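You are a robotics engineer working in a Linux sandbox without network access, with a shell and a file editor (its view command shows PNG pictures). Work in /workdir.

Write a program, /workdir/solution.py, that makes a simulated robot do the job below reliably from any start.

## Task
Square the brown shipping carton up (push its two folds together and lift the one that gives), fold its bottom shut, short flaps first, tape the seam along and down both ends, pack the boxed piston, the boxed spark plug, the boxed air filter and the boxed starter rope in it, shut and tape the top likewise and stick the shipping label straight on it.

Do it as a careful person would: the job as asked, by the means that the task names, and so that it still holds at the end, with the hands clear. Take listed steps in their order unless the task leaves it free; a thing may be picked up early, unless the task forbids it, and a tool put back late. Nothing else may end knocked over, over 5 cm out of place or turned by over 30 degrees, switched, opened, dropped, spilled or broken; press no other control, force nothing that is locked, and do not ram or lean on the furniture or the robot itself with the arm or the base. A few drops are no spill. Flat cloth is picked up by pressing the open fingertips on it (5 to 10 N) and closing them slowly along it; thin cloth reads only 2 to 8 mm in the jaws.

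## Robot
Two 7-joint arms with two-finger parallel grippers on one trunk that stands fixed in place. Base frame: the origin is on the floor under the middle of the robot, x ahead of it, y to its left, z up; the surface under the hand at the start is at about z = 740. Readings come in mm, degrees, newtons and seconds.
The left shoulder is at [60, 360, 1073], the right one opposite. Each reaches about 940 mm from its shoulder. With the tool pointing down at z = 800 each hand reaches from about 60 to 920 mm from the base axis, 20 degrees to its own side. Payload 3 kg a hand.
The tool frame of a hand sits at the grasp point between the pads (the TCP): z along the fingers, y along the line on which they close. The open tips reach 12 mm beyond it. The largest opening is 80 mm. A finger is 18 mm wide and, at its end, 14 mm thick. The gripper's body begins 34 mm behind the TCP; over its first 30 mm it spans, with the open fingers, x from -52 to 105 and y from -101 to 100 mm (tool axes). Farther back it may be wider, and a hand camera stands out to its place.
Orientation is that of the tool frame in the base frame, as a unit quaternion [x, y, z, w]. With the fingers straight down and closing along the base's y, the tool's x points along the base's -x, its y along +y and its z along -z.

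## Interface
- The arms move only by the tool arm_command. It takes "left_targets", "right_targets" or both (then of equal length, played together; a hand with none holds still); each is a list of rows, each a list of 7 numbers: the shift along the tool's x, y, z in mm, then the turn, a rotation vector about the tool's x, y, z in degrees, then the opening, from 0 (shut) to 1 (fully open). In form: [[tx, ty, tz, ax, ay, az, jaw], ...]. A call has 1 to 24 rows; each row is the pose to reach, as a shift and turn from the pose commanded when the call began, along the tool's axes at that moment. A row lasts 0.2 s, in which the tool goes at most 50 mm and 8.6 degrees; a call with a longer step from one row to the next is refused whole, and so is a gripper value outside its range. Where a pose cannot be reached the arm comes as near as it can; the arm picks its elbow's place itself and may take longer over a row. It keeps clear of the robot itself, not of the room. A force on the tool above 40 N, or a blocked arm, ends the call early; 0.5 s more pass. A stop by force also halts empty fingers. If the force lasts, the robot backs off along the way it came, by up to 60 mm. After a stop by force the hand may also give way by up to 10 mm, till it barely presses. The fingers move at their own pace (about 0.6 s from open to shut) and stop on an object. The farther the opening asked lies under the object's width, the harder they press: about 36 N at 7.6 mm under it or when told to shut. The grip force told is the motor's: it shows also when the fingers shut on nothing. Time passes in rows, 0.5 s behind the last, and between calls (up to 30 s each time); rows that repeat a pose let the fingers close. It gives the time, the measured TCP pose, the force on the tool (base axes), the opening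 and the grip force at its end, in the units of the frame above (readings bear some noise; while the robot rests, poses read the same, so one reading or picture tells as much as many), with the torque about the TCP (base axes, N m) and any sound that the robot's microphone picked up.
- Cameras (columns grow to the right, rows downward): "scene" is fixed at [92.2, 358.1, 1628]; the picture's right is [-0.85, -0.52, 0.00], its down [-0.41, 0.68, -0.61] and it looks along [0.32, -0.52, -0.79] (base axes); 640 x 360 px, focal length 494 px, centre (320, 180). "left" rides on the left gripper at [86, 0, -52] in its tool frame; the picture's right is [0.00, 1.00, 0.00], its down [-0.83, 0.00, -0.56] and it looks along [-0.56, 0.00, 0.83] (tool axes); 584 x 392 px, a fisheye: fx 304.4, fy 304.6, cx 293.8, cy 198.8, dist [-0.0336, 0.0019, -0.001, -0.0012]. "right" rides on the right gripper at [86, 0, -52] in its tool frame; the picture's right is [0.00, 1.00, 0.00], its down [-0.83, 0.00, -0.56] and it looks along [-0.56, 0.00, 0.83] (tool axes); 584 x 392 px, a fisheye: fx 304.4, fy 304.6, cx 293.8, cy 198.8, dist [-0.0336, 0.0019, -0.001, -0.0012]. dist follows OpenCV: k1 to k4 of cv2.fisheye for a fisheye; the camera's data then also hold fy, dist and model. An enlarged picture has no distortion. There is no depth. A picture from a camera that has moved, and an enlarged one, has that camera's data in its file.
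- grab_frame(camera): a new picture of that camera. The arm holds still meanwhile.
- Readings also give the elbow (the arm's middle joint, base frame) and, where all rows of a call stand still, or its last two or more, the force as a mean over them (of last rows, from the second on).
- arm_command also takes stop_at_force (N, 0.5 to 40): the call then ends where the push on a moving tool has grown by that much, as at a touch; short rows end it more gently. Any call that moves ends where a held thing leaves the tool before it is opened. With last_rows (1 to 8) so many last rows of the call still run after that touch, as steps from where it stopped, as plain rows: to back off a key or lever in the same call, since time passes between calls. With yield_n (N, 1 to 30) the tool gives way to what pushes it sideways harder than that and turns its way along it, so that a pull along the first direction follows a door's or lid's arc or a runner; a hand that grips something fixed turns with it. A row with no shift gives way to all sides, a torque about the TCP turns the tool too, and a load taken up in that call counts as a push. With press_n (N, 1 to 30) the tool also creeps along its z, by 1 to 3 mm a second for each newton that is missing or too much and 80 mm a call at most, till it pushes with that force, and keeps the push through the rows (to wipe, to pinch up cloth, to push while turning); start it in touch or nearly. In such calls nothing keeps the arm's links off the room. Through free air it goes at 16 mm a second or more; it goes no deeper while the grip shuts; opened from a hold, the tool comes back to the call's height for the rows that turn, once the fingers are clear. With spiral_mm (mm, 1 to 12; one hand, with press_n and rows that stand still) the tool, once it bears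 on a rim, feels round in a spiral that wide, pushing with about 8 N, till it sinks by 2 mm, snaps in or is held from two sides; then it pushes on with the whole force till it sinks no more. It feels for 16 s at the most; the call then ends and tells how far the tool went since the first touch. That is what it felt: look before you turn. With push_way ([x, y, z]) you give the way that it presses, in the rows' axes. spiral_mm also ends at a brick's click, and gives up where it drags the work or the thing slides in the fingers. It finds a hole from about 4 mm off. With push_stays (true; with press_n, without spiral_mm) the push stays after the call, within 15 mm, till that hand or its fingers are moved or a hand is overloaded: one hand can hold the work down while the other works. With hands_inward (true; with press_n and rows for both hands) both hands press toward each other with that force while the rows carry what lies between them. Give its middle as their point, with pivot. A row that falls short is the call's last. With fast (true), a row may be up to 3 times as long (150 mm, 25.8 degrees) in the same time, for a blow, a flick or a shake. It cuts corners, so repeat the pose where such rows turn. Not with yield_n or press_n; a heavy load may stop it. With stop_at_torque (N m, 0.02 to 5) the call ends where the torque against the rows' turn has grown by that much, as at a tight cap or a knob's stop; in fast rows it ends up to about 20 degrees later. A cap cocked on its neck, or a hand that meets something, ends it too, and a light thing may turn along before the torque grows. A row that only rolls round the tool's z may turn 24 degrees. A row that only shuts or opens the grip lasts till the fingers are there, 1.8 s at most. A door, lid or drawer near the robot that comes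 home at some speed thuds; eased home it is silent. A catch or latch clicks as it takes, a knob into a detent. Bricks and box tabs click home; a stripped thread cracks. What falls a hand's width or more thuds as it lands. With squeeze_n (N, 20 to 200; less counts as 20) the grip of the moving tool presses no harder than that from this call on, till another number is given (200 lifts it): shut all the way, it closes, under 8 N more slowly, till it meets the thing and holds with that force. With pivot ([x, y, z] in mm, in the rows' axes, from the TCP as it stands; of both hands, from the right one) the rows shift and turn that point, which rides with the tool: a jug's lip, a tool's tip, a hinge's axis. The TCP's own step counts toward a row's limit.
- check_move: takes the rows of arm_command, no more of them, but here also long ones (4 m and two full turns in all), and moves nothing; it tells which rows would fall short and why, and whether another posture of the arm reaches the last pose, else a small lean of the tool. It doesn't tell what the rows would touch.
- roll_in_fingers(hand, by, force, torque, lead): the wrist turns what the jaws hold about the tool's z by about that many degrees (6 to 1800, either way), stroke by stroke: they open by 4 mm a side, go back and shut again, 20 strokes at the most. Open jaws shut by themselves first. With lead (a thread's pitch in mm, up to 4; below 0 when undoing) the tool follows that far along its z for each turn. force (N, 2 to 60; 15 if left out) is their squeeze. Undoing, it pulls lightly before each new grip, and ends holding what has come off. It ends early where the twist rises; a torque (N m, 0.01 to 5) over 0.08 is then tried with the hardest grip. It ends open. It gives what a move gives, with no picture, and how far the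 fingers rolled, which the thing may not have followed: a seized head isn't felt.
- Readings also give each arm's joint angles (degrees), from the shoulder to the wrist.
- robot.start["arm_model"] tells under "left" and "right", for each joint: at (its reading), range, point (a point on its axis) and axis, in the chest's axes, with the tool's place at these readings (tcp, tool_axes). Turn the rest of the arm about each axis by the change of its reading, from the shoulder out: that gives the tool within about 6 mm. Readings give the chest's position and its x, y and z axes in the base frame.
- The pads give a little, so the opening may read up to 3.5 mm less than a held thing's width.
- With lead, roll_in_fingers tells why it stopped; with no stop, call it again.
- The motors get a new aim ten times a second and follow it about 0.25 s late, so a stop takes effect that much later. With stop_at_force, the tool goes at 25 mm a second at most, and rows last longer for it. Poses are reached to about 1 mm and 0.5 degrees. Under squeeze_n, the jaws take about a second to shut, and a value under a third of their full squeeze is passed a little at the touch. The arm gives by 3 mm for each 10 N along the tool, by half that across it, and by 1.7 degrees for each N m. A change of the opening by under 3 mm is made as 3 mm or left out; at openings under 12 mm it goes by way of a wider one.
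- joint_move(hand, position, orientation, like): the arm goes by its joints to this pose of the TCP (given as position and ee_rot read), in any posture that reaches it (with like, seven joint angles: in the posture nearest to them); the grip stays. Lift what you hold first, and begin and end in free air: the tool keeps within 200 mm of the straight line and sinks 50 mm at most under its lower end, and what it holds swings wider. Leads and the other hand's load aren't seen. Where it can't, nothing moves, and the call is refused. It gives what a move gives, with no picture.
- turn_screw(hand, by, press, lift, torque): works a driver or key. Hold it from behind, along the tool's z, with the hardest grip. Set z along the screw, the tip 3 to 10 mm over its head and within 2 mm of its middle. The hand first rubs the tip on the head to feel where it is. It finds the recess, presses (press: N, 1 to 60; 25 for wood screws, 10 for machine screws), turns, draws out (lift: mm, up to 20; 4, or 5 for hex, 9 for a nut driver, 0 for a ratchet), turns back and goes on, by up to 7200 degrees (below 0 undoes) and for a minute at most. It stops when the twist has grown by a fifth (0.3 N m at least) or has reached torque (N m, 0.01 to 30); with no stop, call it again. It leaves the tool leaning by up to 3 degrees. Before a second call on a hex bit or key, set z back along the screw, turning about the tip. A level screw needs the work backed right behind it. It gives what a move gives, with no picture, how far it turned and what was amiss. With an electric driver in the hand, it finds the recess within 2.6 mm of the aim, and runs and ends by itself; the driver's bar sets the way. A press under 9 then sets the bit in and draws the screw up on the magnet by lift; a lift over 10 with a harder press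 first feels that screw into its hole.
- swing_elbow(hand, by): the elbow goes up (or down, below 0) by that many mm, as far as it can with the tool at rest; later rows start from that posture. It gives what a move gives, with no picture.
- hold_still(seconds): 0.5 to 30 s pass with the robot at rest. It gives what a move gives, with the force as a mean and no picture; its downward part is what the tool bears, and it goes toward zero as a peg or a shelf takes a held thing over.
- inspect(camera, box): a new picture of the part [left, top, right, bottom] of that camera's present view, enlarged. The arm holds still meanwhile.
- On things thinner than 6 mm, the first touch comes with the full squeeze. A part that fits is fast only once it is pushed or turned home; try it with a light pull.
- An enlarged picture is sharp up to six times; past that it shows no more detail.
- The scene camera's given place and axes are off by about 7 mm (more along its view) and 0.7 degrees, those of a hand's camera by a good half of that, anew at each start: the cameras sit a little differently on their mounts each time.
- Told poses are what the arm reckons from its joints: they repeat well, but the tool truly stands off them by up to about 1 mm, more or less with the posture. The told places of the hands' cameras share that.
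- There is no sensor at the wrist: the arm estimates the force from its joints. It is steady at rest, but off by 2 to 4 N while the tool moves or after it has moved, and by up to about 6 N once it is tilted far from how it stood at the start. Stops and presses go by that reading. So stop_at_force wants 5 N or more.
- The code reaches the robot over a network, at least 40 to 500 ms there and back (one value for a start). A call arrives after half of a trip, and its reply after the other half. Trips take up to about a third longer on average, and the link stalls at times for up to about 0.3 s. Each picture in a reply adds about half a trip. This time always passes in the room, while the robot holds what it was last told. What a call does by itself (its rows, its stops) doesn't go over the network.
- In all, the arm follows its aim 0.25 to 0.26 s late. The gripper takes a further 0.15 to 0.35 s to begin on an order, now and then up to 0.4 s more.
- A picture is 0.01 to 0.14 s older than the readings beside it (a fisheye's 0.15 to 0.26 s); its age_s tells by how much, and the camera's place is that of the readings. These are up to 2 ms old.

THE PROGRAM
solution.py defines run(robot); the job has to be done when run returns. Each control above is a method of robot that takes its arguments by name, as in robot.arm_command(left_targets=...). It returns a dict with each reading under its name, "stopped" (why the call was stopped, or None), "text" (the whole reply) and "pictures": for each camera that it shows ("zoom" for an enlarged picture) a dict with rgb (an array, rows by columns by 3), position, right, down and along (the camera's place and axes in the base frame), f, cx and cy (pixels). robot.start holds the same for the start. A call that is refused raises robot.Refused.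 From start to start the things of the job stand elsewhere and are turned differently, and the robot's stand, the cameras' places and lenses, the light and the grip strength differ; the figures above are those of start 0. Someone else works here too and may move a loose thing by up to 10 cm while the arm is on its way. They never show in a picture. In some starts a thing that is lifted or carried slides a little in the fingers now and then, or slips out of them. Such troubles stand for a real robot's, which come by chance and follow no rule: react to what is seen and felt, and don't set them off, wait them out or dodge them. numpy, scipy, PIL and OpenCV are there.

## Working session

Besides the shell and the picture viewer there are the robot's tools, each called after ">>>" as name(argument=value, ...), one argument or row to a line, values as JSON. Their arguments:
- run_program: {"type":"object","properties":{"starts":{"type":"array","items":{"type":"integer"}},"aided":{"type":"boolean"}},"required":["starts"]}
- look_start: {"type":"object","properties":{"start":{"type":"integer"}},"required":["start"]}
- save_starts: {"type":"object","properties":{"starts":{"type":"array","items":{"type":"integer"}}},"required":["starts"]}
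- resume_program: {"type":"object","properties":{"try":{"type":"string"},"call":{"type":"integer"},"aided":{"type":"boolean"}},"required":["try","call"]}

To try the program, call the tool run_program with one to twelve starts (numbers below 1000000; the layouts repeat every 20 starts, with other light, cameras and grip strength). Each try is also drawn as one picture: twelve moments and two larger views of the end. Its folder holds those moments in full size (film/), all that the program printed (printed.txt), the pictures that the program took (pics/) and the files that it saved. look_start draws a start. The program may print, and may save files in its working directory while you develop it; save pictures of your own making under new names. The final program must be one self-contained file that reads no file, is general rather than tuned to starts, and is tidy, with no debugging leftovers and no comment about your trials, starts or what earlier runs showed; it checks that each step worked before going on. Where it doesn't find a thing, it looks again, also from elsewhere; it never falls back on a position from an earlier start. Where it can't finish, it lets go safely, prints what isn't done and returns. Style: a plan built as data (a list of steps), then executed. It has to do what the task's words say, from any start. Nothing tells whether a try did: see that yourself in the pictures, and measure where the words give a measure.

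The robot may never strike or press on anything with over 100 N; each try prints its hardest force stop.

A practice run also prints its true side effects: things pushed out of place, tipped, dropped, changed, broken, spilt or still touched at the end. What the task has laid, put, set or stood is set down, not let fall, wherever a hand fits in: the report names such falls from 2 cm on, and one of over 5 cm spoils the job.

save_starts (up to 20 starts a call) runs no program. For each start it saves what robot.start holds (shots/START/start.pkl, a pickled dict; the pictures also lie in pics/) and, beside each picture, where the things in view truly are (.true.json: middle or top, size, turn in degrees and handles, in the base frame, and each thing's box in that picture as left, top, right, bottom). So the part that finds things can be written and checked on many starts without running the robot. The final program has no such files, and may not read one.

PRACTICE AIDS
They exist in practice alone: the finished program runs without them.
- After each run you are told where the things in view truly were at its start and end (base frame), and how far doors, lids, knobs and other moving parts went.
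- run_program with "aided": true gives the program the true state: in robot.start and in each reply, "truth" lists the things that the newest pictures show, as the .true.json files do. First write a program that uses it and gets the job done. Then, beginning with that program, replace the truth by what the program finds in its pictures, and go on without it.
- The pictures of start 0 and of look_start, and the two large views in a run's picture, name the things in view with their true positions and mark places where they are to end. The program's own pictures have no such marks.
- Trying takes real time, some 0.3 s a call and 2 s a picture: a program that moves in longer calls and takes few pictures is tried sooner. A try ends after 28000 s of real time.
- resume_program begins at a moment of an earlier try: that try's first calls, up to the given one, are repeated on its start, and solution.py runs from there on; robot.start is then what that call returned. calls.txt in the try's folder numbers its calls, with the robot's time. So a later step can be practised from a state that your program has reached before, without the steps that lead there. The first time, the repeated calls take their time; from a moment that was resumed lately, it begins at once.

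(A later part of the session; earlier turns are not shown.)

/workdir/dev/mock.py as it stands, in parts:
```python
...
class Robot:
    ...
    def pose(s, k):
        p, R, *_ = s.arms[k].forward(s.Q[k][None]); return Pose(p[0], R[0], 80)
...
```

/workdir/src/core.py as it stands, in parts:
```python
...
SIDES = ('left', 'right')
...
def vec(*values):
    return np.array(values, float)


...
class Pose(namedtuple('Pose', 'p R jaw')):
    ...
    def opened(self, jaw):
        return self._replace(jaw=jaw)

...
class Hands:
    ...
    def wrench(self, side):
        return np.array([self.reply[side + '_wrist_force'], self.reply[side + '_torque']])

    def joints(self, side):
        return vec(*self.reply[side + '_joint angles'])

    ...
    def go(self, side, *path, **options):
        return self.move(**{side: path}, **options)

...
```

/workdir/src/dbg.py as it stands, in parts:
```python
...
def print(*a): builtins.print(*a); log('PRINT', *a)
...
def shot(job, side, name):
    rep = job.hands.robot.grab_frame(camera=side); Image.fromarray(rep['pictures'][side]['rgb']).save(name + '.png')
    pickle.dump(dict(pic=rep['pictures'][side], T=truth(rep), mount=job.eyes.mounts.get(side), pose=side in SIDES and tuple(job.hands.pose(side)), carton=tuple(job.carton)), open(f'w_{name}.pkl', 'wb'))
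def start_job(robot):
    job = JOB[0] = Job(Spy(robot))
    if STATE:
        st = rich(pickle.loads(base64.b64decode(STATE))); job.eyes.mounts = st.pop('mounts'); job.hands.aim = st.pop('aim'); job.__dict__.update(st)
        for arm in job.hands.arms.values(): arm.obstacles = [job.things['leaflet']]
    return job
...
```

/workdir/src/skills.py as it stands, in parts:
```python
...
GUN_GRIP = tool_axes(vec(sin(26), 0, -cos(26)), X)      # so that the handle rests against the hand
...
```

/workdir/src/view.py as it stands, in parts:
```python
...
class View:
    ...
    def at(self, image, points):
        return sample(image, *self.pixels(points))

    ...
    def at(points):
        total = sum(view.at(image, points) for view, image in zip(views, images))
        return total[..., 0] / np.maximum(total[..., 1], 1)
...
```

```bash
cd /workdir && awk '/^== 7 /,/PRINT Trying to tape the bottom: the seam/' runs/061_start312/log.txt | cut -c1-200 | grep -v '^   v\|MOVED' | head -70; echo; awk '/^== 7 /,/^== 8/' runs/061_start319/log.txt | cut -c1-200 | grep 'bear\|roll_tape\|hold_shut'
```

```text
== 7 tape the bottom [301s] #136 real 368
   jm right [  63.  -63.  -66.  132.  -64.   63. -159.]
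  . #144 grasp+3 | r z839 d[-0.2  0.3  0. ] F[-1.6  0.5 -1.2] w45.6
  . #147 grasp+7 | r z799 d[ 0.3 -0.2 -0.2] F[-1.6  0.4 -1.8] w45.6
  . #148 grasp+8 | r z769 d[ 0.1 -0.4  0.1] F[-1.7  0.2 -1.1] w45.6
  . #149 grasp+10 | r z769 d[ 0.1 -0.3  0.1] F[-1.8  0.2 -1.4] w21.9 g23 T[ 9. -7. 15.]
  . #150 grasp+12 | r z789 d[ 0.3 -0.7 -0.1] F[-1.9  0.9 -6.2] w21.9 g23 T[-15.  -3. -18.]
  . #151 take_gun+6 | r z828 d[-0.1 -0.3 -0.8] F[ 0.3 -1.7 -7.2] w21.9 g23 T[18. 10.  6.]
  . #152 take_gun+7 | r z1270 d[-0.3 -0.7 -0.5] F[-0.7 -0.2 -6.8] w21.9 g23 T[-3.  6. -6.]
   gun in hand (array([38.2, 17.8, -0.2]), 1.0, 1)
   jm right [-37.  43.  91.  91.  21.  98. -94.]
  . #155 hold_shut+6 | r z1048 d[-0.7  0.2  0.1] F[-3.3 -0.9 -3.7] w21.9 g23 T[  1.  -1. -40.]
  . #156 ready+24 | l z1089 d[-0.1 -0.7 -0.6] F[-1.3  0.3 -0.3] w79.7 | r z1047 d[-0.6  0.1 -0.1] F[-2.8 -0.3 -2.9] w21.9 g23 T[ -2.  -2. -37.]
  . #157 hold_shut+9 | l z1028 d[ 0.6  0.3 -1.1] F[-1.8 -0.4  0.5] w79.7 | r z1048 d[-0.3 -0.1  0.1] F[-1.7 -0.5 -2.7] w21.9 g23 T[ -4.  -9. -35.]
  . #158 hold_shut+11 | l z950 d[-0.1 -0.8  4.1] F[ 0.1 -1.6  7.8] w26.9 | r z1047 d[-0.2 -0.1 -0.1] F[-0.9 -0.6 -2.7] w21.9 g23 T[ -2.  -6. -32.]
  . #159 hold_shut+12 | l z944 d[ 1.3 -1.5 12.1] F[ 0.7  0.2 19.5] w26.7 | r z1048 d[-0.3  0.   0. ] F[-0.9 -0.6 -2.7] w21.9 g23 T[ -3.  -6. -32.]
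   gun in hand (array([40.5, 16.9,  0.5]), -35.0, 90)
  . #161 roll_tape+3 | l z944 d[ 1.2 -1.4 12.1] F[ 0.4  0.6 19.8] w26.7 | r z1060 d[-0.4 -0.5  0.1] F[-1.   1.3 -3.7] w21.9 g23 T[ -5.  27. -33.]
  . #162 bear+7 | l z944 d[ 1.2 -1.4 12.1] F[ 0.2  0.8 19.6] w26.7 | r z1060 d[0.8 0.7 0.4] F[-2.3  1.  -3.7] w21.9 g23 T[-11.  15. -26.]
  . #163 bear+7 | l z944 d[ 1.2 -1.4 12.1] F[ 0.2  1.1 19.5] w26.7 | r z1060 d[0.3 0.2 0.4] F[-0.8 -0.3 -3. ] w21.9 g23 T[  3.   3. -37.]
  . #164 bear+7 | l z944 d[ 1.2 -1.4 12.1] F[ 0.1  0.3 19.6] w26.7 | r z1060 d[0.5 1.4 0.5] F[-0.8 -0.3 -2.9] w21.9 g23 T[ 21. -11. -51.]
  . #165 bear+7 | l z944 d[ 1.2 -1.4 12.1] F[ 0.8  0.7 19.2] w26.7 | r z1059 d[ 0.1  1.4 -0.1] F[-1.6  1.2 -4.1] w21.9 g23 T[ 48.  -4. -56.]
   > #166 heard: rip, rip, rip
  . #166 roll_tape+8 | l z944 d[ 1.1 -1.4 12.1] F[ 0.4  0.3 19.4] w26.7 | r z1116 d[1.1 0.6 1.4] F[ 0.1  2.5 -2.2] w22.8 g23 T[ 44.   5. -31.]
   > #167 heard: rip
  . #167 roll_tape+10 | l z944 d[ 1.1 -1.4 12.1] F[ 0.9  0.8 19.5] w26.9 | r z1117 d[1.2 1.6 0.9] F[ 0.1  4.9 -0.4] w23.1 g22 T[ 62. -35. -31.]
  . #168 bear+7 | l z944 d[ 1.1 -1.4 12.1] F[ 0.3  0.6 19.6] w26.9 | r z1119 d[0.6 2.1 2.3] F[1.  6.1 0.1] w24.8 g23 T[ 89. -12. -35.]
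  . #169 bear+7 | l z944 d[ 1.1 -1.4 12.1] F[ 0.5  0.2 19.2] w26.9 | r z1118 d[1.1 2.  3.3] F[0.6 6.2 3.8] w24.8 g23 T[ 82. -20. -32.]
  . #170 roll_tape+12 | l z951 d[-0.2 -0.2 -0.1] F[-0.6 -0.3 -0.4] w30.3 | r z1115 d[1.  0.2 0. ] F[-1.6 -0.8 -2.7] w21.9 g23 T[ -6.   7. -39.]
  . #171 roll_tape+13 | l z943 d[ 0.8 -0.8 11.9] F[-1.3  5.4 22.8] w30.3 | r z1115 d[0.7 0.3 0.2] F[-1.6 -0.7 -2.5] w21.9 g23 T[ -8.   6. -38.]
   > #172 heard: rip
   > #173 heard: rip, rip
  . #173 roll_tape+14 | l z943 d[ 1.1 -1.1 11.9] F[-0.5  4.7 22.3] w30.3 | r z1122 d[0.8 1.7 3.7] F[-0.5  1.7  6.9] w28.9 g23 T[ 68. -12. -20.]
   > #174 heard: rip, rip
  . #174 roll_tape+15 | l z943 d[ 1.1 -1.2 11.9] F[-1.2  5.4 22.8] w30.3 | r z1046 d[-0.2  0.6  0.8] F[-0.2  0.  -0.9] w23.0 g23 T[ 27.  24. -33.]
   > #175 heard: rip
  . #175 roll_tape+16 | l z943 d[ 1.1 -1.3 11.9] F[-0.7  3.9 22.4] w30.3 | r z1020 d[-0.2  0.4  0.9] F[-2.2 -0.7  4.2] w26.2 g23 T[ 79. -39. -21.]
   > #176 heard: rip
  . #176 bear+7 | l z943 d[ 1.1 -1.3 11.9] F[-0.3  3.1 21.9] w30.3 | r z1020 d[ 0.6 -0.2  0. ] F[-1.5 -1.2  3.4] w26.2 g23 T[ 63. -41. -40.]
  . #177 bear+7 | l z943 d[ 1.1 -1.3 11.9] F[-0.7  4.1 22.5] w30.3 | r z1020 d[ 0.  -0.4 -0.2] F[-1.9 -0.9  2.1] w26.2 g23 T[ 79. -35. -41.]
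  . #178 bear+7 | l z943 d[ 1.1 -1.3 11.9] F[-0.3  4.1 22.4] w30.3 | r z1020 d[ 0.2  0.  -0.5] F[-2.1 -0.3  1.9] w26.2 g23 T[ 79. -33. -28.]
  . #179 bear+7 | l z943 d[ 1.1 -1.3 11.9] F[-0.5  4.  22.6] w30.3 | r z1020 d[0.5 0.2 0. ] F[-1.3 -0.8  2.8] w26.2 g23 T[ 54. -34. -50.]
  . #180 bear+7 | l z943 d[ 1.1 -1.3 11.9] F[-0.6  4.1 22.4] w30.3 | r z1020 d[ 0.4  0.  -0.1] F[-1.6 -1.   2.4] w26.2 g23 T[ 61. -28. -46.]
  . #181 bear+7 | l z943 d[ 1.1 -1.3 11.9] F[-0.7  4.3 22.4] w30.3 | r z1020 d[ 0.7  0.2 -0.4] F[-1.3 -1.1  3.1] w26.2 g23 T[ 71. -39. -32.]
  . #182 bear+7 | l z943 d[ 1.1 -1.3 11.9] F[-0.7  4.1 22.4] w30.3 | r z1020 d[ 0.2 -0.2 -0.6] F[-1.5 -0.9  3.4] w26.2 g23 T[ 72. -39. -42.]
   > #183 heard: rip
  . #183 bear+7 | l z943 d[ 1.1 -1.3 11.9] F[-0.7  4.1 22.5] w30.3 | r z1020 d[ 0.4 -0.1 -0.2] F[-1.4 -0.8  2.8] w26.2 g23 T[ 62. -34. -36.]
  . #184 bear+7 | l z943 d[ 1.1 -1.3 11.9] F[-0.7  4.3 22.6] w30.3 | r z1020 d[ 0.1 -0.1 -0.5] F[-1.5 -1.8  2.7] w26.2 g23 T[ 78. -39. -51.]
  . #185 bear+7 | l z943 d[ 0.9 -1.4 12. ] F[-0.6  4.2 22.4] w30.3 | r z1020 d[ 0.4 -0.2 -0.4] F[-1.9 -1.3  2.5] w26.2 g23 T[ 67. -31. -39.]
  . #186 bear+7 | l z943 d[ 0.9 -1.4 12. ] F[-0.3  3.6 22.2] w30.3 | r z1020 d[ 0.3 -0.5 -0.4] F[-1.9 -1.6  2.7] w26.2 g22 T[ 71. -40. -39.]
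  . #187 bear+7 | l z943 d[ 0.9 -1.4 12. ] F[-1.4  4.7 23.1] w30.3 | r z1020 d[ 0.3  0.3 -0.2] F[-1.4 -1.2  2.1] w26.2 g23 T[ 65. -36. -28.]
   @ ['tape', 'g', 'roll_tape', 'bear']
PRINT Trying to tape the bottom: the roller does not meet the carton.
  . #188 back_off+4 | l z944 d[-0.6 -1.4  2.3] F[-0.2 -0.2  4.6] w50.2 | r z1020 d[ 0.4  0.3 -0.4] F[-2.  -0.6  1.9] w26.4 g23 T[ 78. -24.  -8.]
  . #189 back_off+5 | l z1000 d[-0.5  0.3 -0.1] F[-1.6  0.3 -1.2] w50.3 | r z1020 d[ 0.7  0.3 -0.5] F[-1.7 -0.6  1.8] w26.4 g23 T[ 74. -29. -18.]
  . #190 withdraw+1 | r z1020 d[ 0.7  0.3 -0.5] F[-2.3  0.2  1.8] w26.4 g23 T[ 76. -23. -21.]
  . #191 back_off+4 | r z1030 d[ 0.6  0.4 -0.8] F[-1.1  0.3 -1.9] w25.3 g23 T[ 41.  18. -56.]
  . #192 back_off+5 | r z1050 d[ 0.3 -0.4 -0.5] F[-0.3 -0.8 -1.9] w22.8 g23 T[ 32.  13. -44.]
   jm left [ 11. -33.  -2. 142.  -1.  71.  10.]
   > #193 heard: rip
  . #194 ready+24 | r z1050 d[ 0.7 -0.3 -0.9] F[-1.3 -0.2 -0.4] w22.4 g23 T[ 30.   2. -46.]
   > #195 heard: snap
  . #195 put_back+4 | r z1270 d[ 0.1  0.3 -0.4] F[-0.6  0.2 -2.7] w21.9 g23 T[-32.  16. -37.]
  . #196 ready+24 | r z1268 d[ 0.8 -0.1 -1.5] F[-1.4 -0.1 -5.2] w21.9 g23 T[-12.  14.   2.]
  . #197 put_back+6 | r z803 d[ 0.5 -0.1 -0.6] F[-1.2 -1.3 -5.4] w21.9 g23 T[10. 23.  9.]
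  . #198 put_back+7 | r z769 d[0. 0. 0.] F[-1.1 -1.1 -3.1] w21.9 g23 T[ 11. -13.  14.]
  . #199 put_back+8 | r z769 d[-0.1 -0.2 -0.4] F[-0.9  0.  -1.1] w46.1
  . #200 put_back+10 | r z808 d[-0.7  0.1 -1.3] F[ 0.  -0.2 -1.5] w46.1
   jm right [ 14.   3.   4.  91.   8. 112.  19.]
   @ ['check_taped', 'require']

  . #165 hold_shut+6 | r z1047 d[-0.2  0.3 -0.1] F[ 0.1  2.2 -4.8] w22.0 g33 T[-38.   9.  25.]
  . #167 hold_shut+9 | l z1030 d[-1.6 -0.6  1. ] F[1.8 0.9 1.4] w79.4 | r z1048 d[-0.1  0.1  0.1] F[-0.3  2.7 -4.5] w22.0 g33 T[-31.   2.  28.]
  . #169 hold_shut+11 | l z948 d[ 0.5 -0.1  3.1] F[2.1 1.  8.6] w26.8 | r z1047 d[ 0.   0.1 -0.1] F[-0.2  2.4 -4.8] w22.0 g33 T[-27.   7.  30.]
  . #170 hold_shut+12 | l z944 d[ 1.4 -0.5 12.2] F[ 0.6  1.8 22.3] w26.6 | r z1048 d[-0.3  0.4  0.3] F[-0.3  2.3 -4.7] w22.0 g33 T[-27.   7.  29.]
  . #172 roll_tape+3 | l z944 d[ 1.5 -0.5 12.2] F[ 0.5  2.  22.3] w26.8 | r z1060 d[0.3 0.2 0.7] F[ 0.2  2.6 -4.7] w22.0 g33 T[-38.  14.  25.]
  . #173 bear+7 | l z944 d[ 1.5 -0.6 12.2] F[ 0.8  1.7 22.5] w26.8 | r z1059 d[ 0.2  0.6 -0.5] F[-0.3  1.8 -5. ] w22.0 g33 T[-24.  19.  20.]
  . #174 bear+7 | l z944 d[ 1.5 -0.6 12.2] F[ 0.6  1.9 22.3] w26.8 | r z1059 d[-0.6 -0.3 -0.2] F[ 0.3  2.  -4.7] w22.0 g33 T[-30.  19.  29.]
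  . #175 bear+7 | l z944 d[ 1.5 -0.6 12.2] F[ 1.   1.8 22.1] w26.8 | r z1059 d[-0.3  0.8 -0.4] F[ 1.7  3.2 -4.1] w22.0 g33 T[-27.   4.  30.]
  . #176 bear+7 | l z944 d[ 1.5 -0.6 12.2] F[ 0.8  1.5 22.3] w26.8 | r z1059 d[ 0.4  0.3 -0.4] F[ 2.4  4.6 -5. ] w22.0 g33 T[-3. 11. 26.]
  . #177 bear+7 | l z944 d[ 1.5 -0.6 12.2] F[ 0.5  0.8 22.4] w26.8 | r z1060 d[0.4 1.3 0.7] F[ 2.2  4.6 -3.7] w22.0 g33 T[  7. -17.  20.]
  . #178 roll_tape+8 | l z944 d[ 1.4 -0.6 12.2] F[ 0.8  1.8 22.4] w26.8 | r z1115 d[0.4 1.2 0.1] F[ 1.9  4.3 -3.8] w22.4 g33 T[27.  5. 10.]
  . #179 roll_tape+10 | l z944 d[ 1.4 -0.6 12.2] F[ 0.6  1.6 22. ] w26.8 | r z1119 d[0.3 1.7 2.4] F[2.2 5.3 0.7] w22.4 g33 T[29. -2. 16.]
  . #180 bear+7 | l z944 d[ 1.5 -0.7 12.2] F[ 0.8  1.7 21.7] w26.8 | r z1119 d[-0.6  0.6  2.2] F[0.9 3.5 3.7] w22.0 g33 T[-41.  29.  37.]
  . #181 roll_tape+12 | l z951 d[ 0.8  0.  -0.3] F[1.1 2.4 1.7] w30.4 | r z1119 d[-0.6  0.6  2.1] F[0.9 2.4 4.4] w22.0 g33 T[-47.  34.  35.]
  . #182 roll_tape+13 | l z943 d[ 1.9 -0.3 11.9] F[ 0.   5.4 25.4] w30.4 | r z1118 d[-0.3  0.4  2. ] F[2.  2.2 3.9] w22.0 g33 T[-66.  14.  42.]
  . #184 roll_tape+14 | l z943 d[ 2.1 -0.6 11.8] F[ 0.9  5.7 25.7] w30.4 | r z1122 d[-0.4  0.5  2.2] F[1.1 3.9 5.5] w22.0 g34 T[-42.   3.  40.]
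  . #185 roll_tape+15 | l z943 d[ 2.2 -0.6 11.8] F[ 0.9  5.  26. ] w30.4 | r z1047 d[0.  0.4 0.6] F[0.  2.  2.5] w22.0 g33 T[ 35. -29.  23.]
  . #186 roll_tape+16 | l z943 d[ 2.2 -0.7 11.9] F[ 0.7  4.9 25.9] w30.4 | r z1020 d[ 0.   0.3 -0.8] F[ 0.2  2.2 -3.6] w22.0 g33 T[-48.  19.  16.]
  . #187 bear+7 | l z943 d[ 2.2 -0.7 11.9] F[ 0.5  5.  26.1] w30.4 | r z1020 d[-0.4 -0.5  0. ] F[ 1.   1.7 -3.7] w22.0 g33 T[-52.  21.  19.]
  . #188 bear+7 | l z943 d[ 2.2 -0.7 11.9] F[ 0.8  5.  26.1] w30.4 | r z1020 d[-0.5  0.1  0. ] F[ 1.9  0.7 -2.9] w22.0 g33 T[-62.  12.  17.]
  . #189 bear+7 | l z943 d[ 2.2 -0.7 11.9] F[ 1.   4.8 25.9] w30.4 | r z1021 d[-1.1 -1.6  0.6] F[-0.1 -2.  -2.3] w22.0 g33 T[-74.  32.  15.]
  . #190 bear+7 | l z943 d[ 2.3 -0.7 11.9] F[ 0.8  5.3 26. ] w30.4 | r z1021 d[-1.3 -2.   0.2] F[-1.9 -3.3 -1.2] w22.0 g33 T[-88.  34.  11.]
  . #191 bear+7 | l z943 d[ 2.3 -0.7 11.9] F[ 0.9  5.4 26.1] w30.4 | r z1006 d[-0.8 -2.2  0.4] F[-2.4 -3.  -0.6] w22.0 g33 T[-89.  23.  13.]
  . #192 roll_tape+21 | l z943 d[ 2.3 -0.6 11.9] F[ 0.7  5.4 26.1] w30.4 | r z992 d[-0.7 -2.   0.2] F[-1.9 -3.2 -1. ] w22.0 g33 T[-84.  18.  17.]
  . #193 roll_tape+24 | l z943 d[ 2.3 -0.7 11.9] F[ 1.   3.3 24.4] w30.4 | r z1021 d[-0.3 -0.6  0.5] F[-1.4 -1.8 -4.1] w22.0 g33 T[-94.  49.  21.]
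  . #194 roll_tape+24 | l z943 d[ 2.2 -0.6 11.9] F[ 1.3  4.5 24.5] w30.4 | r z1032 d[-0.5 -1.1 -0.3] F[-0.6 -1.2 -2.6] w22.0 g33 T[-84.  22.   6.]
  . #195 roll_tape+24 | l z943 d[ 2.1 -0.6 11.9] F[ 0.9  5.  25. ] w30.4 | r z1038 d[-0.4 -0.5  0.5] F[ 0.  -0.7 -2.4] w22.0 g33 T[-96.  11.   4.]
  . #196 roll_tape+27 | l z943 d[ 2.1 -0.6 11.9] F[ 0.5  4.7 25.1] w30.4 | r z1037 d[-0.9 -0.  -0.1] F[ 1.6  2.3 -2.9] w22.0 g33 T[-58.  33.  29.]
  . #197 roll_tape+28 | l z943 d[ 2.1 -0.6 11.9] F[ 0.4  4.7 25.4] w30.4 | r z1164 d[-1.  -0.2  0.1] F[ 1.4  2.1 -4.7] w22.0 g33 T[-47.  27.  20.]
```

```bash
cd /workdir && echo "### 319"; grep -n -B9 -A8 'leant' runs/061_start319/log.txt | cut -c1-200; echo "### 218";  awk '/^== 7 /,/^== 8/' runs/061_start218/log.txt | cut -c1-200 | tail -32 | sed 's/| l z94.*w30.[0-9] //'; grep -A12 '^== 17' runs/061_start218/log.txt | cut -c1-200
```

```text
### 319
42-  . #61 square_up+24 | r z990 d[-2.1  1.7  1.5] F[ 0.9 -0.9 -0.2] w36.3
43-   v11 tube .10,.89/.30,.68/.42,.93 [ 592.5 -256.5] 271.5 err [ 4. -6.] 0.5 skew -10 [] |  -89 0 lw=78 2s
44-== 2 stand the carton bottom up [154s] #65 real 207
45-  . #68 approach+5 | l z926 d[-1.1 -1.   1.4] F[-1.1  0.5  1.2] w14.5 | r z926 d[-2.5  0.9  0.9] F[0.8 1.  0.2] w14.3
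46-  . #69 transport+6 | l z866 d[-1.  -1.5  1. ] F[1.2 1.4 2. ] w14.5 | r z866 d[-1.1 -1.   0.8] F[-0.1  1.5  0.8] w14.3
47-  . #70 transport+8 | l z866 d[1.8 4.6 1.1] F[-0.1 14.3  1.1] w14.5 | r z866 d[-0.8 -7.   1.4] F[ -0.4 -11.8  -0.6] w14.3
48-  . #72 transport+11 | l z915 d[ 3.6  4.5 -0.2] F[7.  9.2 0.2] w14.3 | r z914 d[-3.2 -4.4 -1.4] F[ -7.1 -10.2   1.7] w14.3
49-  . #73 transport+16 | l z905 d[3.4 4.6 0.7] F[7.  8.8 0.1] w14.3 | r z904 d[-3.1 -4.4 -0.7] F[-6.2 -8.8  1.4] w14.3
50-  . #74 transport+17 | l z905 d[-1.4 -1.9  1.1] F[-1.  -2.4  0.2] w14.5 | r z904 d[-1.6  0.3 -0.3] F[0.  0.9 0.7] w14.3
51:   > #76 the left forearm leant on something, up to 42 N
52-   STOP #76 stopped in row 6 (left hand): the arm was blocked; the commanded pose is now the measured one
53-   @ ['check_standing', 'see_carton', 'park', 'ready', 'go', 'move', 'move']
54-PRINT Trying to stand the carton bottom up: stopped in row 6 (left hand): the arm was blocked; the commanded pose is now the measured one.
55-   v12 tube .08,.70/.15,.78/.18,.79 NONE  2s
56-   v12 tube .11,.62/.14,.57/.14,.64 NONE  2s
57-   v13 tube .10,.67/.11,.77/.14,.87 NONE  2s
58-   v13 tube .09,.71/.10,.66/.21,.58 NONE  4s
59-   v14 tube .05,.52/.18,.68/.28,.80 NONE  2s
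### 218
   > #182 heard: rip
  . #182 roll_tape+21 | l z943 d[ 0.4 -0.9 11.2] F[-0.1  2.2 17.9] w29.8 | r z992 d[-0.1 -1.2  0.2] F[-6.3 -1.6 -4.6] w22.0 g23 T[-11.   3. -38.]
  . #183 roll_tape+24 | l z943 d[ 0.3 -0.9 11.2] F[ 0.   1.9 17.4] w29.8 | r z1021 d[-0.2 -0.4 -0.1] F[-3.3  0.3 -5. ] w22.0 g23 T[ -9. -15. -20.]
  . #184 roll_tape+24 | l z943 d[ 0.4 -0.9 11.2] F[ 0.3  0.8 17.1] w29.8 | r z1032 d[ 0.1 -0.1 -0.5] F[-5.   0.7 -5.3] w22.0 g24 T[-14.  -8. -36.]
  . #185 roll_tape+24 | l z943 d[ 0.3 -0.9 11.2] F[-0.4  2.3 17.9] w29.8 | r z1037 d[-0.5 -0.3  0.2] F[-2.7  0.8 -6.5] w22.0 g24 T[ 13. -14. -30.]
   > #186 heard: snap
  . #186 roll_tape+24 | l z943 d[ 0.3 -0.9 11.2] F[-0.3  1.8 17.9] w29.8 | r z1041 d[-0.2  0.  -0.9] F[-2.9 -1.1 -6.9] w22.0 g23 T[ 18.  -8. -45.]
  . #187 roll_tape+27 | l z943 d[ 0.3 -0.9 11.2] F[-0.1  2.3 17.8] w29.8 | r z1041 d[-0.6 -0.3 -0.8] F[-1.6  4.2 -6.1] w22.0 g23 T[  3. -13.  -6.]
  . #188 roll_tape+28 | l z943 d[ 0.3 -0.9 11.2] F[-0.5  1.4 17.5] w29.8 | r z1164 d[-0.1 -0.4 -0.4] F[-0.3  1.3 -7. ] w22.0 g22 T[ 17.   3. -11.]
   MOVED red tape gun [ 607.   12. 1011.] [418.0, -367.0, 1138.0] 62.0 90
   gun in hand (array([37.2, 18. , -0.2]), 62.0, 90)
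  . #190 withdraw+1 | r z1164 d[ 0.1 -0.2 -0.3] F[-2.5  1.4 -9.2] w22.0 g23 T[ 21.  -4. -20.]
   jm left [ 11. -33.  -2. 142.  -1.  71.  10.]
  . #192 ready+24 | r z1164 d[ 0.2 -0.2 -0.3] F[-3.   2.6 -6.4] w22.0 g22 T[  9. -14. -13.]
  . #193 put_back+4 | r z1269 d[-0.2 -0.2 -0.6] F[-0.8  4.5 -7.1] w22.0 g23 T[ 0. -1.  7.]
  . #194 ready+24 | r z1269 d[ 0.2  0.3 -1.2] F[ 1.8  1.5 -4.1] w21.8 g23 T[-23.  42.  -2.]
   > #195 heard: thud
   STOP #195 stopped in row 16 (right hand): the held thing left the tool; the commanded pose is now the measured one
  . #195 put_back+6 | r z898 d[0. 0. 0.] F[ 2.   1.1 -0.3] w0.0 g18 T[-15.   8.  15.]
   @ ['tape', 'put_back', 'go', 'move', 'move']
PRINT Trying to tape the bottom: stopped in row 16 (right hand): the held thing left the tool; the commanded pose is now the measured one.
  . #196 back_off+4 | r z908 d[0.1 0.2 0. ] F[1.5 3.2 0.4] w20.0
  . #197 back_off+5 | r z1001 d[-0.3 -0.4  0.8] F[-0.7  1.9  0.6] w20.0
   jm right [-26. -28.   3. 138.   1.  70. -25.]
   v20 shut_carton .24,1.00 [ 514.9 -175.3] 243.3 err [0.4 0.9] -0.7 skew -1 [ 80. 110.  45.  43.] |  -116 90 bb=90 fb=90 lb=90 lw=88 rb=90 rw=88 0s
   v20 taped 1.0 [27. 27. 25. 25. 25. 26. 26. 27. 26. 28. 28. 29.]
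  . #204 ready+24 | r z1097 d[-0.2 -0.8  1.2] F[-2.9  1.9 -1.9] w80.0
   MOVED red tape gun [ 418. -367. 1138.] [555.0, -686.0, 767.0] -14.0 176
   v21 taped 1.0 [20. 20. 21. 21. 20. 20. 21. 21. 21. 19. 18. 19.]
  . #208 ready+24 | l z1087 d[-0.2  0.1 -0.3] F[-0.8  1.3 -0.8] w80.0
   v22 taped 1.0 [22. 28. 34. 31. 27. 27. 27. 25. 27. 29. 30. 27.]
== 8 turn the carton upright [466s] #210 real 592
== 17 tape the top [861s] #400 real 991
   v41 carton .20,.95/.26,1.00 [ 512.4 -184.7] 235.1  skew -1 [78. 80. 45. 42.] | bt=44 ft=44 lt=87 lw=90 rt=87 2s
   v42 gun .02,1.00 NONE  0s
   v42 gun .30,1.00 NONE  0s
   v43 gun .03,1.00 NONE  0s
   v43 gun .31,1.00 NONE  0s
   v44 gun .03,1.00 NONE  0s
   v44 gun .31,1.00 NONE  0s
   @ ['tape', 'g', 'take_gun', 'see', 'find']
PRINT Trying to tape the top: the tape gun is not to be seen.
   v45 shut_carton .17,.97 [ 511.3 -185.7] 235.4  skew -1 [78. 80. 45. 42.] | bt=44 ft=44 lt=87 lw=90 rt=87 0s
   v45 taped 0.0 [  -8.   -9.   -8.   -9. -200.  -99. -104. -192.   -1.    4.    8.   10.]
   @ ['check_taped', 'require']
```

```bash
cd /workdir && echo "### 302"; awk '/^== 7 /,/^== 8/' runs/061_start302/log.txt | cut -c1-200 | grep -v 'grasp+'; echo "### 311"; awk '/^== 7 /,/^== 8/' runs/061_start311/log.txt | cut -c1-200 | grep -v '^  \. \|heard' | head -24
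```

```text
### 302
== 7 tape the bottom [311s] #138 real 345
   v17 carton .25,.95/.27,1.00 [ 441.4 -193. ] 251.3 err [-2.6  2.2] 0.3 skew -1 [ 83. 106.  42.  43.] |  -109 90 bb=44 fb=40 lb=87 lw=89 rb=87 rw=89 2s
   v18 gun .70,1.00 [ 404.6 -524.3] 0.9 err [-2.9 -0.1] -1.1 0s
   jm right [  36.  -77.  -51.  153.  -56.   69. -166.]
   STOP #146 stopped in row 8 (right hand): the arm was blocked (arm near the robot's body); the commanded pose is now the measured one
   @ ['tape', 'g', 'take_gun', 'grasp', 'go', 'move', 'move']
PRINT Trying to tape the bottom: stopped in row 8 (right hand): the arm was blocked (arm near the robot's body); the commanded pose is now the measured one.
  . #147 back_off+4 | r z927 d[-1.5 -0.7  0.3] F[1.7 0.6 0.1] w65.8
  . #148 back_off+5 | r z1001 d[-1.3 -1.1  0.8] F[ 2.  -0.7 -0.3] w65.8
   jm right [-25. -28.   2. 138.   1.  70. -24.]
   v19 shut_carton .18,.97 [ 441.4 -193.8] 251.3 err [-2.6  1.5] 0.3 skew -2 [ 83. 106.  42.  43.] |  -109 90 bb=44 fb=40 lb=87 lw=89 rb=87 rw=89 1s
   v19 taped 0.0 [ -5.  -7.  -4.  -1. -73. -72. -77. -82.   2.   5.   9.  12.]
   @ ['check_taped', 'require']
PRINT Trying to tape the bottom: the seam is not taped.
   v20 carton .25,.95/.28,1.00 [ 442.8 -193.4] 251.5 err [-1.2  1.8] 0.5 skew -1 [ 81. 103.  39.  50.] |  -109 90 bb=44 fb=40 lb=87 lw=89 rb=87 rw=89 2s
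   v21 gun .70,1.00 [ 404.4 -524.9] 0.9 err [-3.1 -0.7] -1.1 0s
   jm right [  36.  -77.  -51.  153.  -56.   70. -165.]
   v22 gun .36,1.00 [ 402.4 -526.9] 0.0 err [-5.1 -2.7] -2.0 0s
  . #171 take_gun+6 | r z830 d[-0.6  1.2  0.5] F[ 1.2 -0.9 -3.9] w22.0 g40 T[-15.  55.  12.]
   > #172 right hand out of reach, approached as far as the arm can: row 7 (row 7: joint 3, 6 at its end (1 is at the shoulder); short by 4.0 mm and 0.0 degrees
  . #172 take_gun+7 | r z996 d[0. 0. 0.] F[ 1.9 -0.2 -3.4] w22.0 g40 T[-38.  59.  -6.]
   @ ['tape', 'g', 'take_gun', 'go', 'move', 'move']
PRINT Trying to tape the bottom: out of reach.
   > #173 right hand out of reach, approached as far as the arm can: row 5 (row 5: joint 3, 6 at its end (1 is at the shoulder); short by 9.0 mm and 1.0 degrees
  . #173 back_off+4 | r z997 d[0. 0. 0.] F[ 2.   0.8 -3.6] w22.0 g40 T[-43.  53. -10.]
PRINT The right hand is hindered: out of reach.
   > #174 right hand out of reach, approached as far as the arm can: row 1 (row 1: joint 3, 6 at its end (1 is at the shoulder); short by 23.0 mm and 0.0 degree
  . #174 put_back+4 | r z1000 d[0. 0. 0.] F[ 1.5  0.1 -3.6] w22.0 g40 T[-36.  50.  -2.]
PRINT The right hand is hindered: out of reach.
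PRINT GAVE UP tape the bottom
### 311
== 7 tape the bottom [276s] #134 real 315
   v17 carton .24,.96/.31,1.00 [ 470.3 -199.8] 244.5  skew -2 [75. 88. 39. 42.] | bb=43 fb=38 lb=87 lw=89 rb=88 2s
   v18 gun .74,1.00 [ 506.6 -425. ] 1.2 err [-0.9 -0.9] -0.8 0s
   jm right [  59.  -63.  -56.  144.  -62.   63. -147.]
   v19 gun .70,1.00 [ 510.7 -424.9] 1.1 err [ 3.2 -0.7] -0.9 0s
   MOVED red tape gun [ 544. -406.  769.] [544.0, -408.0, 1270.0] 1.0 1
   gun in hand (array([37.7, 16.8, -0.4]), 1.0, 1)
   REFUSED joint_move it found no way there; nothing moved
   jm right [ 17. -32. -29. 116. -15.  93.  -9.]
   REFUSED joint_move it found no way there; nothing moved
   @ ['tape', 'g', 'hold_shut', 'ready']
PRINT Trying to tape the bottom: the right arm finds no way there.
   jm right [  62.  -58.  -44.  127.  -48.   77. -153.]
   jm right [ 21.  -3.  -4.  99.   8. 110.  18.]
   v20 shut_carton .14,1.00 [ 470.6 -176.9] 245.0  skew 1 [75. 88. 39. 42.] | bb=43 fb=38 lb=87 lw=90 rb=87 0s
   v20 taped 0.0 [  -7.   -8.  -12.   -9. -161. -159. -119. -105.   -2.   -0.    2.    8.]
   @ ['check_taped', 'require']
PRINT Trying to tape the bottom: the seam is not taped.
   v21 carton .24,.97/.30,1.00 [ 469.9 -175.4] 245.4  skew 0 [75. 90. 39. 41.] | bb=43 fb=38 lb=87 lw=90 rb=87 2s
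   MOVED red tape gun [ 544. -408. 1270.] [544.0, -407.0, 769.0] 1.0 0
   v22 gun .74,1.00 [ 507.  -425.7] 0.1 err [-0.2 -1.2] -0.9 0s
   jm right [  59.  -63.  -56.  144.  -62.   63. -146.]
   v23 gun .70,1.00 [ 510.7 -425.1] -0.1 err [ 3.5 -0.5] -1.1 0s
   MOVED red tape gun [ 544. -407.  769.] [544.0, -409.0, 1270.0] 0.0 0
```

```bash
cd /workdir && ls runs/061_start218 runs/061_start218/film | head -120 | tr '\n' ' '; sed -n 192,198p runs/061_start218/calls.txt | cut -c1-400; echo; sed -n 74,78p runs/061_start319/calls.txt | cut -c1-400
```

```text
runs/061_start218: calls.txt film film.png hold_shut19.png log.txt pics printed.txt roll_tape19.png s00.pkl s01.pkl s02.pkl s03.pkl s04.pkl s05.pkl s06.pkl s07.pkl s08.pkl s09.pkl s10.pkl s11.pkl s12.pkl s13.pkl s14.pkl s15.pkl s16.pkl s17.pkl solution.py take_gun19.png v01.pkl v02.pkl v03.pkl v04.pkl v05.pkl v06.pkl v07.pkl v08.pkl v09.pkl v10.pkl v11.pkl v12.pkl v13.pkl v14.pkl v15.pkl v16.pkl v17.pkl v18.pkl v19.pkl v20.pkl v21.pkl v22.pkl v23.pkl v24.pkl v25.pkl v26.pkl v27.pkl v28.pkl v29.pkl v30.pkl v31.pkl v32.pkl v33.pkl v34.pkl v35.pkl v36.pkl v37.pkl v38.pkl v39.pkl v40.pkl v41.pkl v42.pkl v43.pkl v44.pkl v45.pkl v46.pkl v47.pkl v48.pkl v49.pkl v50.pkl v51.pkl v52.pkl v53.pkl v54.pkl v55.pkl w_hold_shut19.pkl w_roll_tape19.pkl w_take_gun19.pkl  runs/061_start218/film: 00_0s.png 01_46s.png 02_84s.png 03_125s.png 04_158s.png 05_230s.png 06_287s.png 07_400s.png 08_500s.png 09_690s.png 10_808s.png 11_944s.png 192 426.9 s arm_command
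193 428.6 s arm_command
194 431.8 s arm_command
195 435.4 s arm_command
196 437.7 s arm_command
197 440.0 s arm_command
198 442.1 s arm_command

74 181.2 s arm_command
75 184.9 s arm_command
76 187.8 s arm_command
77 188.7 s arm_command
78 190.5 s arm_command
```

View /workdir/runs/061_start218/film.png

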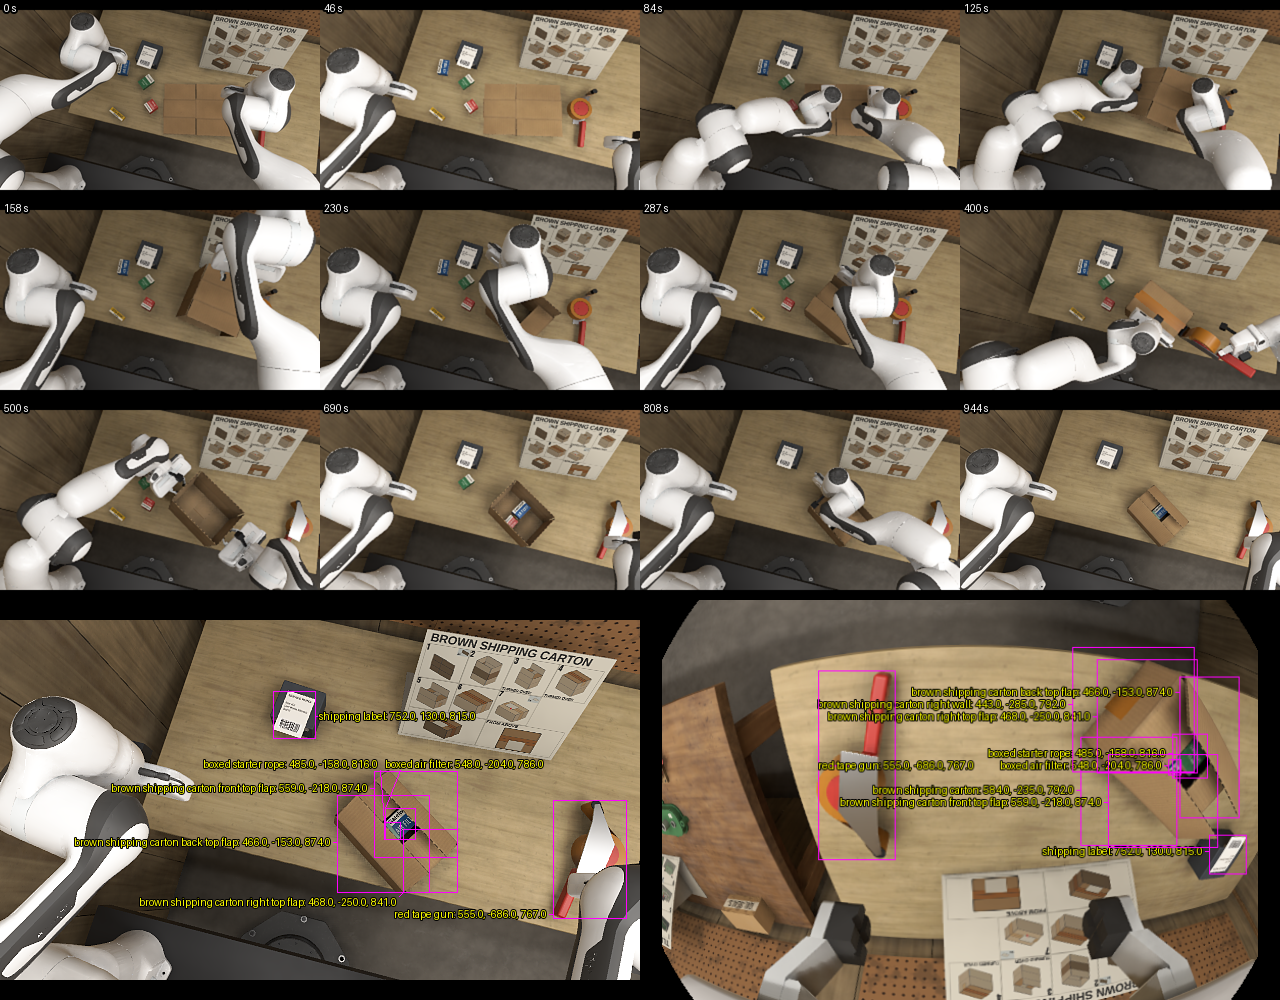

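```bash
cd /workdir && cat > tmp/x2.py <<'EOF'
def run(robot):
    job = start_job(robot); hands = job.hands
    hands.aim = {s: hands.pose(s) for s in SIDES}; hands.aim['right'] = hands.aim['right'].opened(0)
    def show(n):
        shot(job, 'right', n); T = hands.robot.T.get('red tape gun'); p = hands.pose('right')
        print(n, p.p, p.jaw, T and ((vec(*T['centre']) - p.p) @ p.R @ GUN_GRIP.T, T['yaw'], T['tilt']), hands.joints('right'), hands.wrench('right').ravel())
    show('a')
    for k, z in enumerate((1170, 1070, 970, 900, 850)):
        try: hands.go('right', hands.aim['right'].at(z), speed=25)
        except Trouble as e: print(e); show('x'); return
        show(f'b{k}')
EOF
src/mk 061_start218 7 -x tmp/x2.py
```

```text
resume 061_start218 133
ok 1657 lines
```

>>> resume_program(
  try="061_start218",
  call=194,
  aided=true,
)

```text
start 218: the program ran to its end; ended at 439 s after 7 calls; force stops 0; side effects: none; picture: runs/062_start218/film.png
truly, at the start (base frame, mm): brown shipping carton middle [547.0, -132.0, 742.0], turned -78.0 degrees; boxed piston middle [510.0, 48.0, 768.0], turned 49.0 degrees; brown shipping carton inside top [504.0, -141.0, 828.0], turned -78.0 degrees; boxed spark plug middle [432.0, 210.0, 753.0], turned 66.0 degrees; boxed air filter middle [686.0, 247.0, 757.0], turned 5.0 degrees; boxed starter rope middle [636.0, 109.0, 755.0], turned -129.0 degrees; shipping label middle [752.0, 130.0, 815.0], turned -95.0 degrees; brown shipping carton back wall middle [582.0, -298.0, 752.0], turned to 178.0 degrees (shut 90.0, open 0.0); brown shipping carton back bottom flap middle [491.0, -317.0, 752.0], turned to 0.0 degrees (shut 90.0, open 0.0); brown shipping carton back top flap middle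 [674.0, -278.0, 752.0], turned to 0.0 degrees (shut 90.0, open 0.0); label feeder middle [778.0, 127.0, 777.0], turned -95.0 degrees; red tape gun middle [594.0, -506.0, 769.0], turned 2.0 degrees; brown shipping carton front bottom flap middle [455.0, -151.0, 742.0], turned to 0.0 degrees (shut 90.0, open 0.0); brown shipping carton left wall middle [540.0, -97.0, 749.0], turned to 2.0 degrees (shut 90.0, open 0.0); brown shipping carton front top flap middle [639.0, -112.0, 742.0], turned to 0.0 degrees (shut 90.0, open 0.0); brown shipping carton left bottom flap middle [452.0, -116.0, 749.0], turned to 0.0 degrees (shut 90.0, open 0.0)
truly, at the end (base frame, mm): brown shipping carton middle [438.0, -135.0, 876.0], turned -116.0 degrees; boxed piston middle [517.0, 66.0, 768.0], turned 72.0 degrees; brown shipping carton inside top [516.0, -173.0, 921.0], turned -116.0 degrees; boxed spark plug middle [432.0, 210.0, 753.0], turned 66.0 degrees; boxed air filter middle [686.0, 247.0, 757.0], turned 5.0 degrees; boxed starter rope middle [636.0, 109.0, 755.0], turned -129.0 degrees; shipping label middle [752.0, 130.0, 815.0], turned -95.0 degrees; red tape gun middle [542.0, -562.0, 769.0], turned 18.0 degrees; brown shipping carton right wall middle [460.0, -285.0, 876.0], turned to 87.8 degrees (shut 90.0, open 0.0); brown shipping carton right bottom flap middle [481.0, -247.0, 923.0], turned to 90.0 degrees (shut 90.0, open 0.0); brown shipping carton right top flap middle [460.0, -285.0, 787.0], turned to 0.0 degrees (shut 90.0, open 0.0); brown shipping carton back wall middle [591.0, -218.0, 876.0], turned to 92.2 degrees (shut 90.0, open 0.0); brown shipping carton back bottom flap middle [552.0, -198.0, 927.0], turned to 90.1 degrees (shut 90.0, open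 0.0); brown shipping carton back top flap middle [590.0, -217.0, 783.0], turned to 1.0 degrees (shut 90.0, open 0.0); brown shipping carton front bottom flap middle [477.0, -154.0, 927.0], turned to 90.3 degrees (shut 90.0, open 0.0); carton leaflet middle [900.0, -353.0, 873.0], turned -87.0 degrees
truly, parts that move: brown shipping carton back wall turns from 90 (shut) to 0 (open) degrees: 178 at the start, 45 to 178 on the way, 92.2 at the end; brown shipping carton back bottom flap turns from 90 (shut) to 0 (open) degrees: 0 at the start, -1.5 to 90.3 on the way, 90.1 at the end; brown shipping carton back top flap turns from 90 (shut) to 0 (open) degrees: 0 at the start, -3.1 to 3.9 on the way, 1 at the end; brown shipping carton front bottom flap turns from 90 (shut) to 0 (open) degrees: 0 at the start, -1.9 to 90.3 on the way, 90.3 at the end; brown shipping carton left wall turns from 90 (shut) to 0 (open) degrees: 2 at the start, 2 to 135 on the way, 87.8 at the end; brown shipping carton front top flap turns from 90 (shut) to 0 (open) degrees: 0 at the start, -1.8 to 5.7 on the way, 1.4 at the end; brown shipping carton left bottom flap turns from 90 (shut) to 0 (open) degrees: 0 at the start, -0.2 to 152.9 on the way, 90 at the end; brown shipping carton left top flap turns from 90 (shut) to 0 (open) degrees: 0 at the start, 0 to 0 on the way, -0 at the end
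a [ 557.4 -524.3 1268.9] 21.8 (array([38.1, 17.3,  0.3]), 2.0, 1) [-109.6   61.5  125.3  114.8  -55.9   80.6 -161.7] [ 1.8  1.5 -4.1 -0.2  0.4 -0. ]
b0 [ 558.4 -525.2 1170. ] 22.0 (array([37.1, 17.2,  0.1]), 2.0, 1) [-113.4   65.7  117.8  127.3  -63.3   71.  -158.8] [-0.7  1.6 -4.5 -0.2  0.1  0. ]
b1 [ 559.2 -525.2 1070.2] 22.0 (array([37.3, 17.2, -0.1]), 2.0, 1) [-114.5   67.6  106.9  135.5  -73.3   61.5 -155.3] [ 0.6  1.8 -5.1 -0.3  0.3  0.1]
stopped in row 4 (right hand): the held thing left the tool; the commanded pose is now the measured one
x [ 559.7 -525.4  971. ] 0.0 (array([ -20. ,  -35.7, -201.9]), 18.0, 0) [-112.5   68.6   93.1  139.1  -86.4   52.3 -150.6] [ 2.1  3.4 -0.4 -0.4  0.1 -0. ]
```

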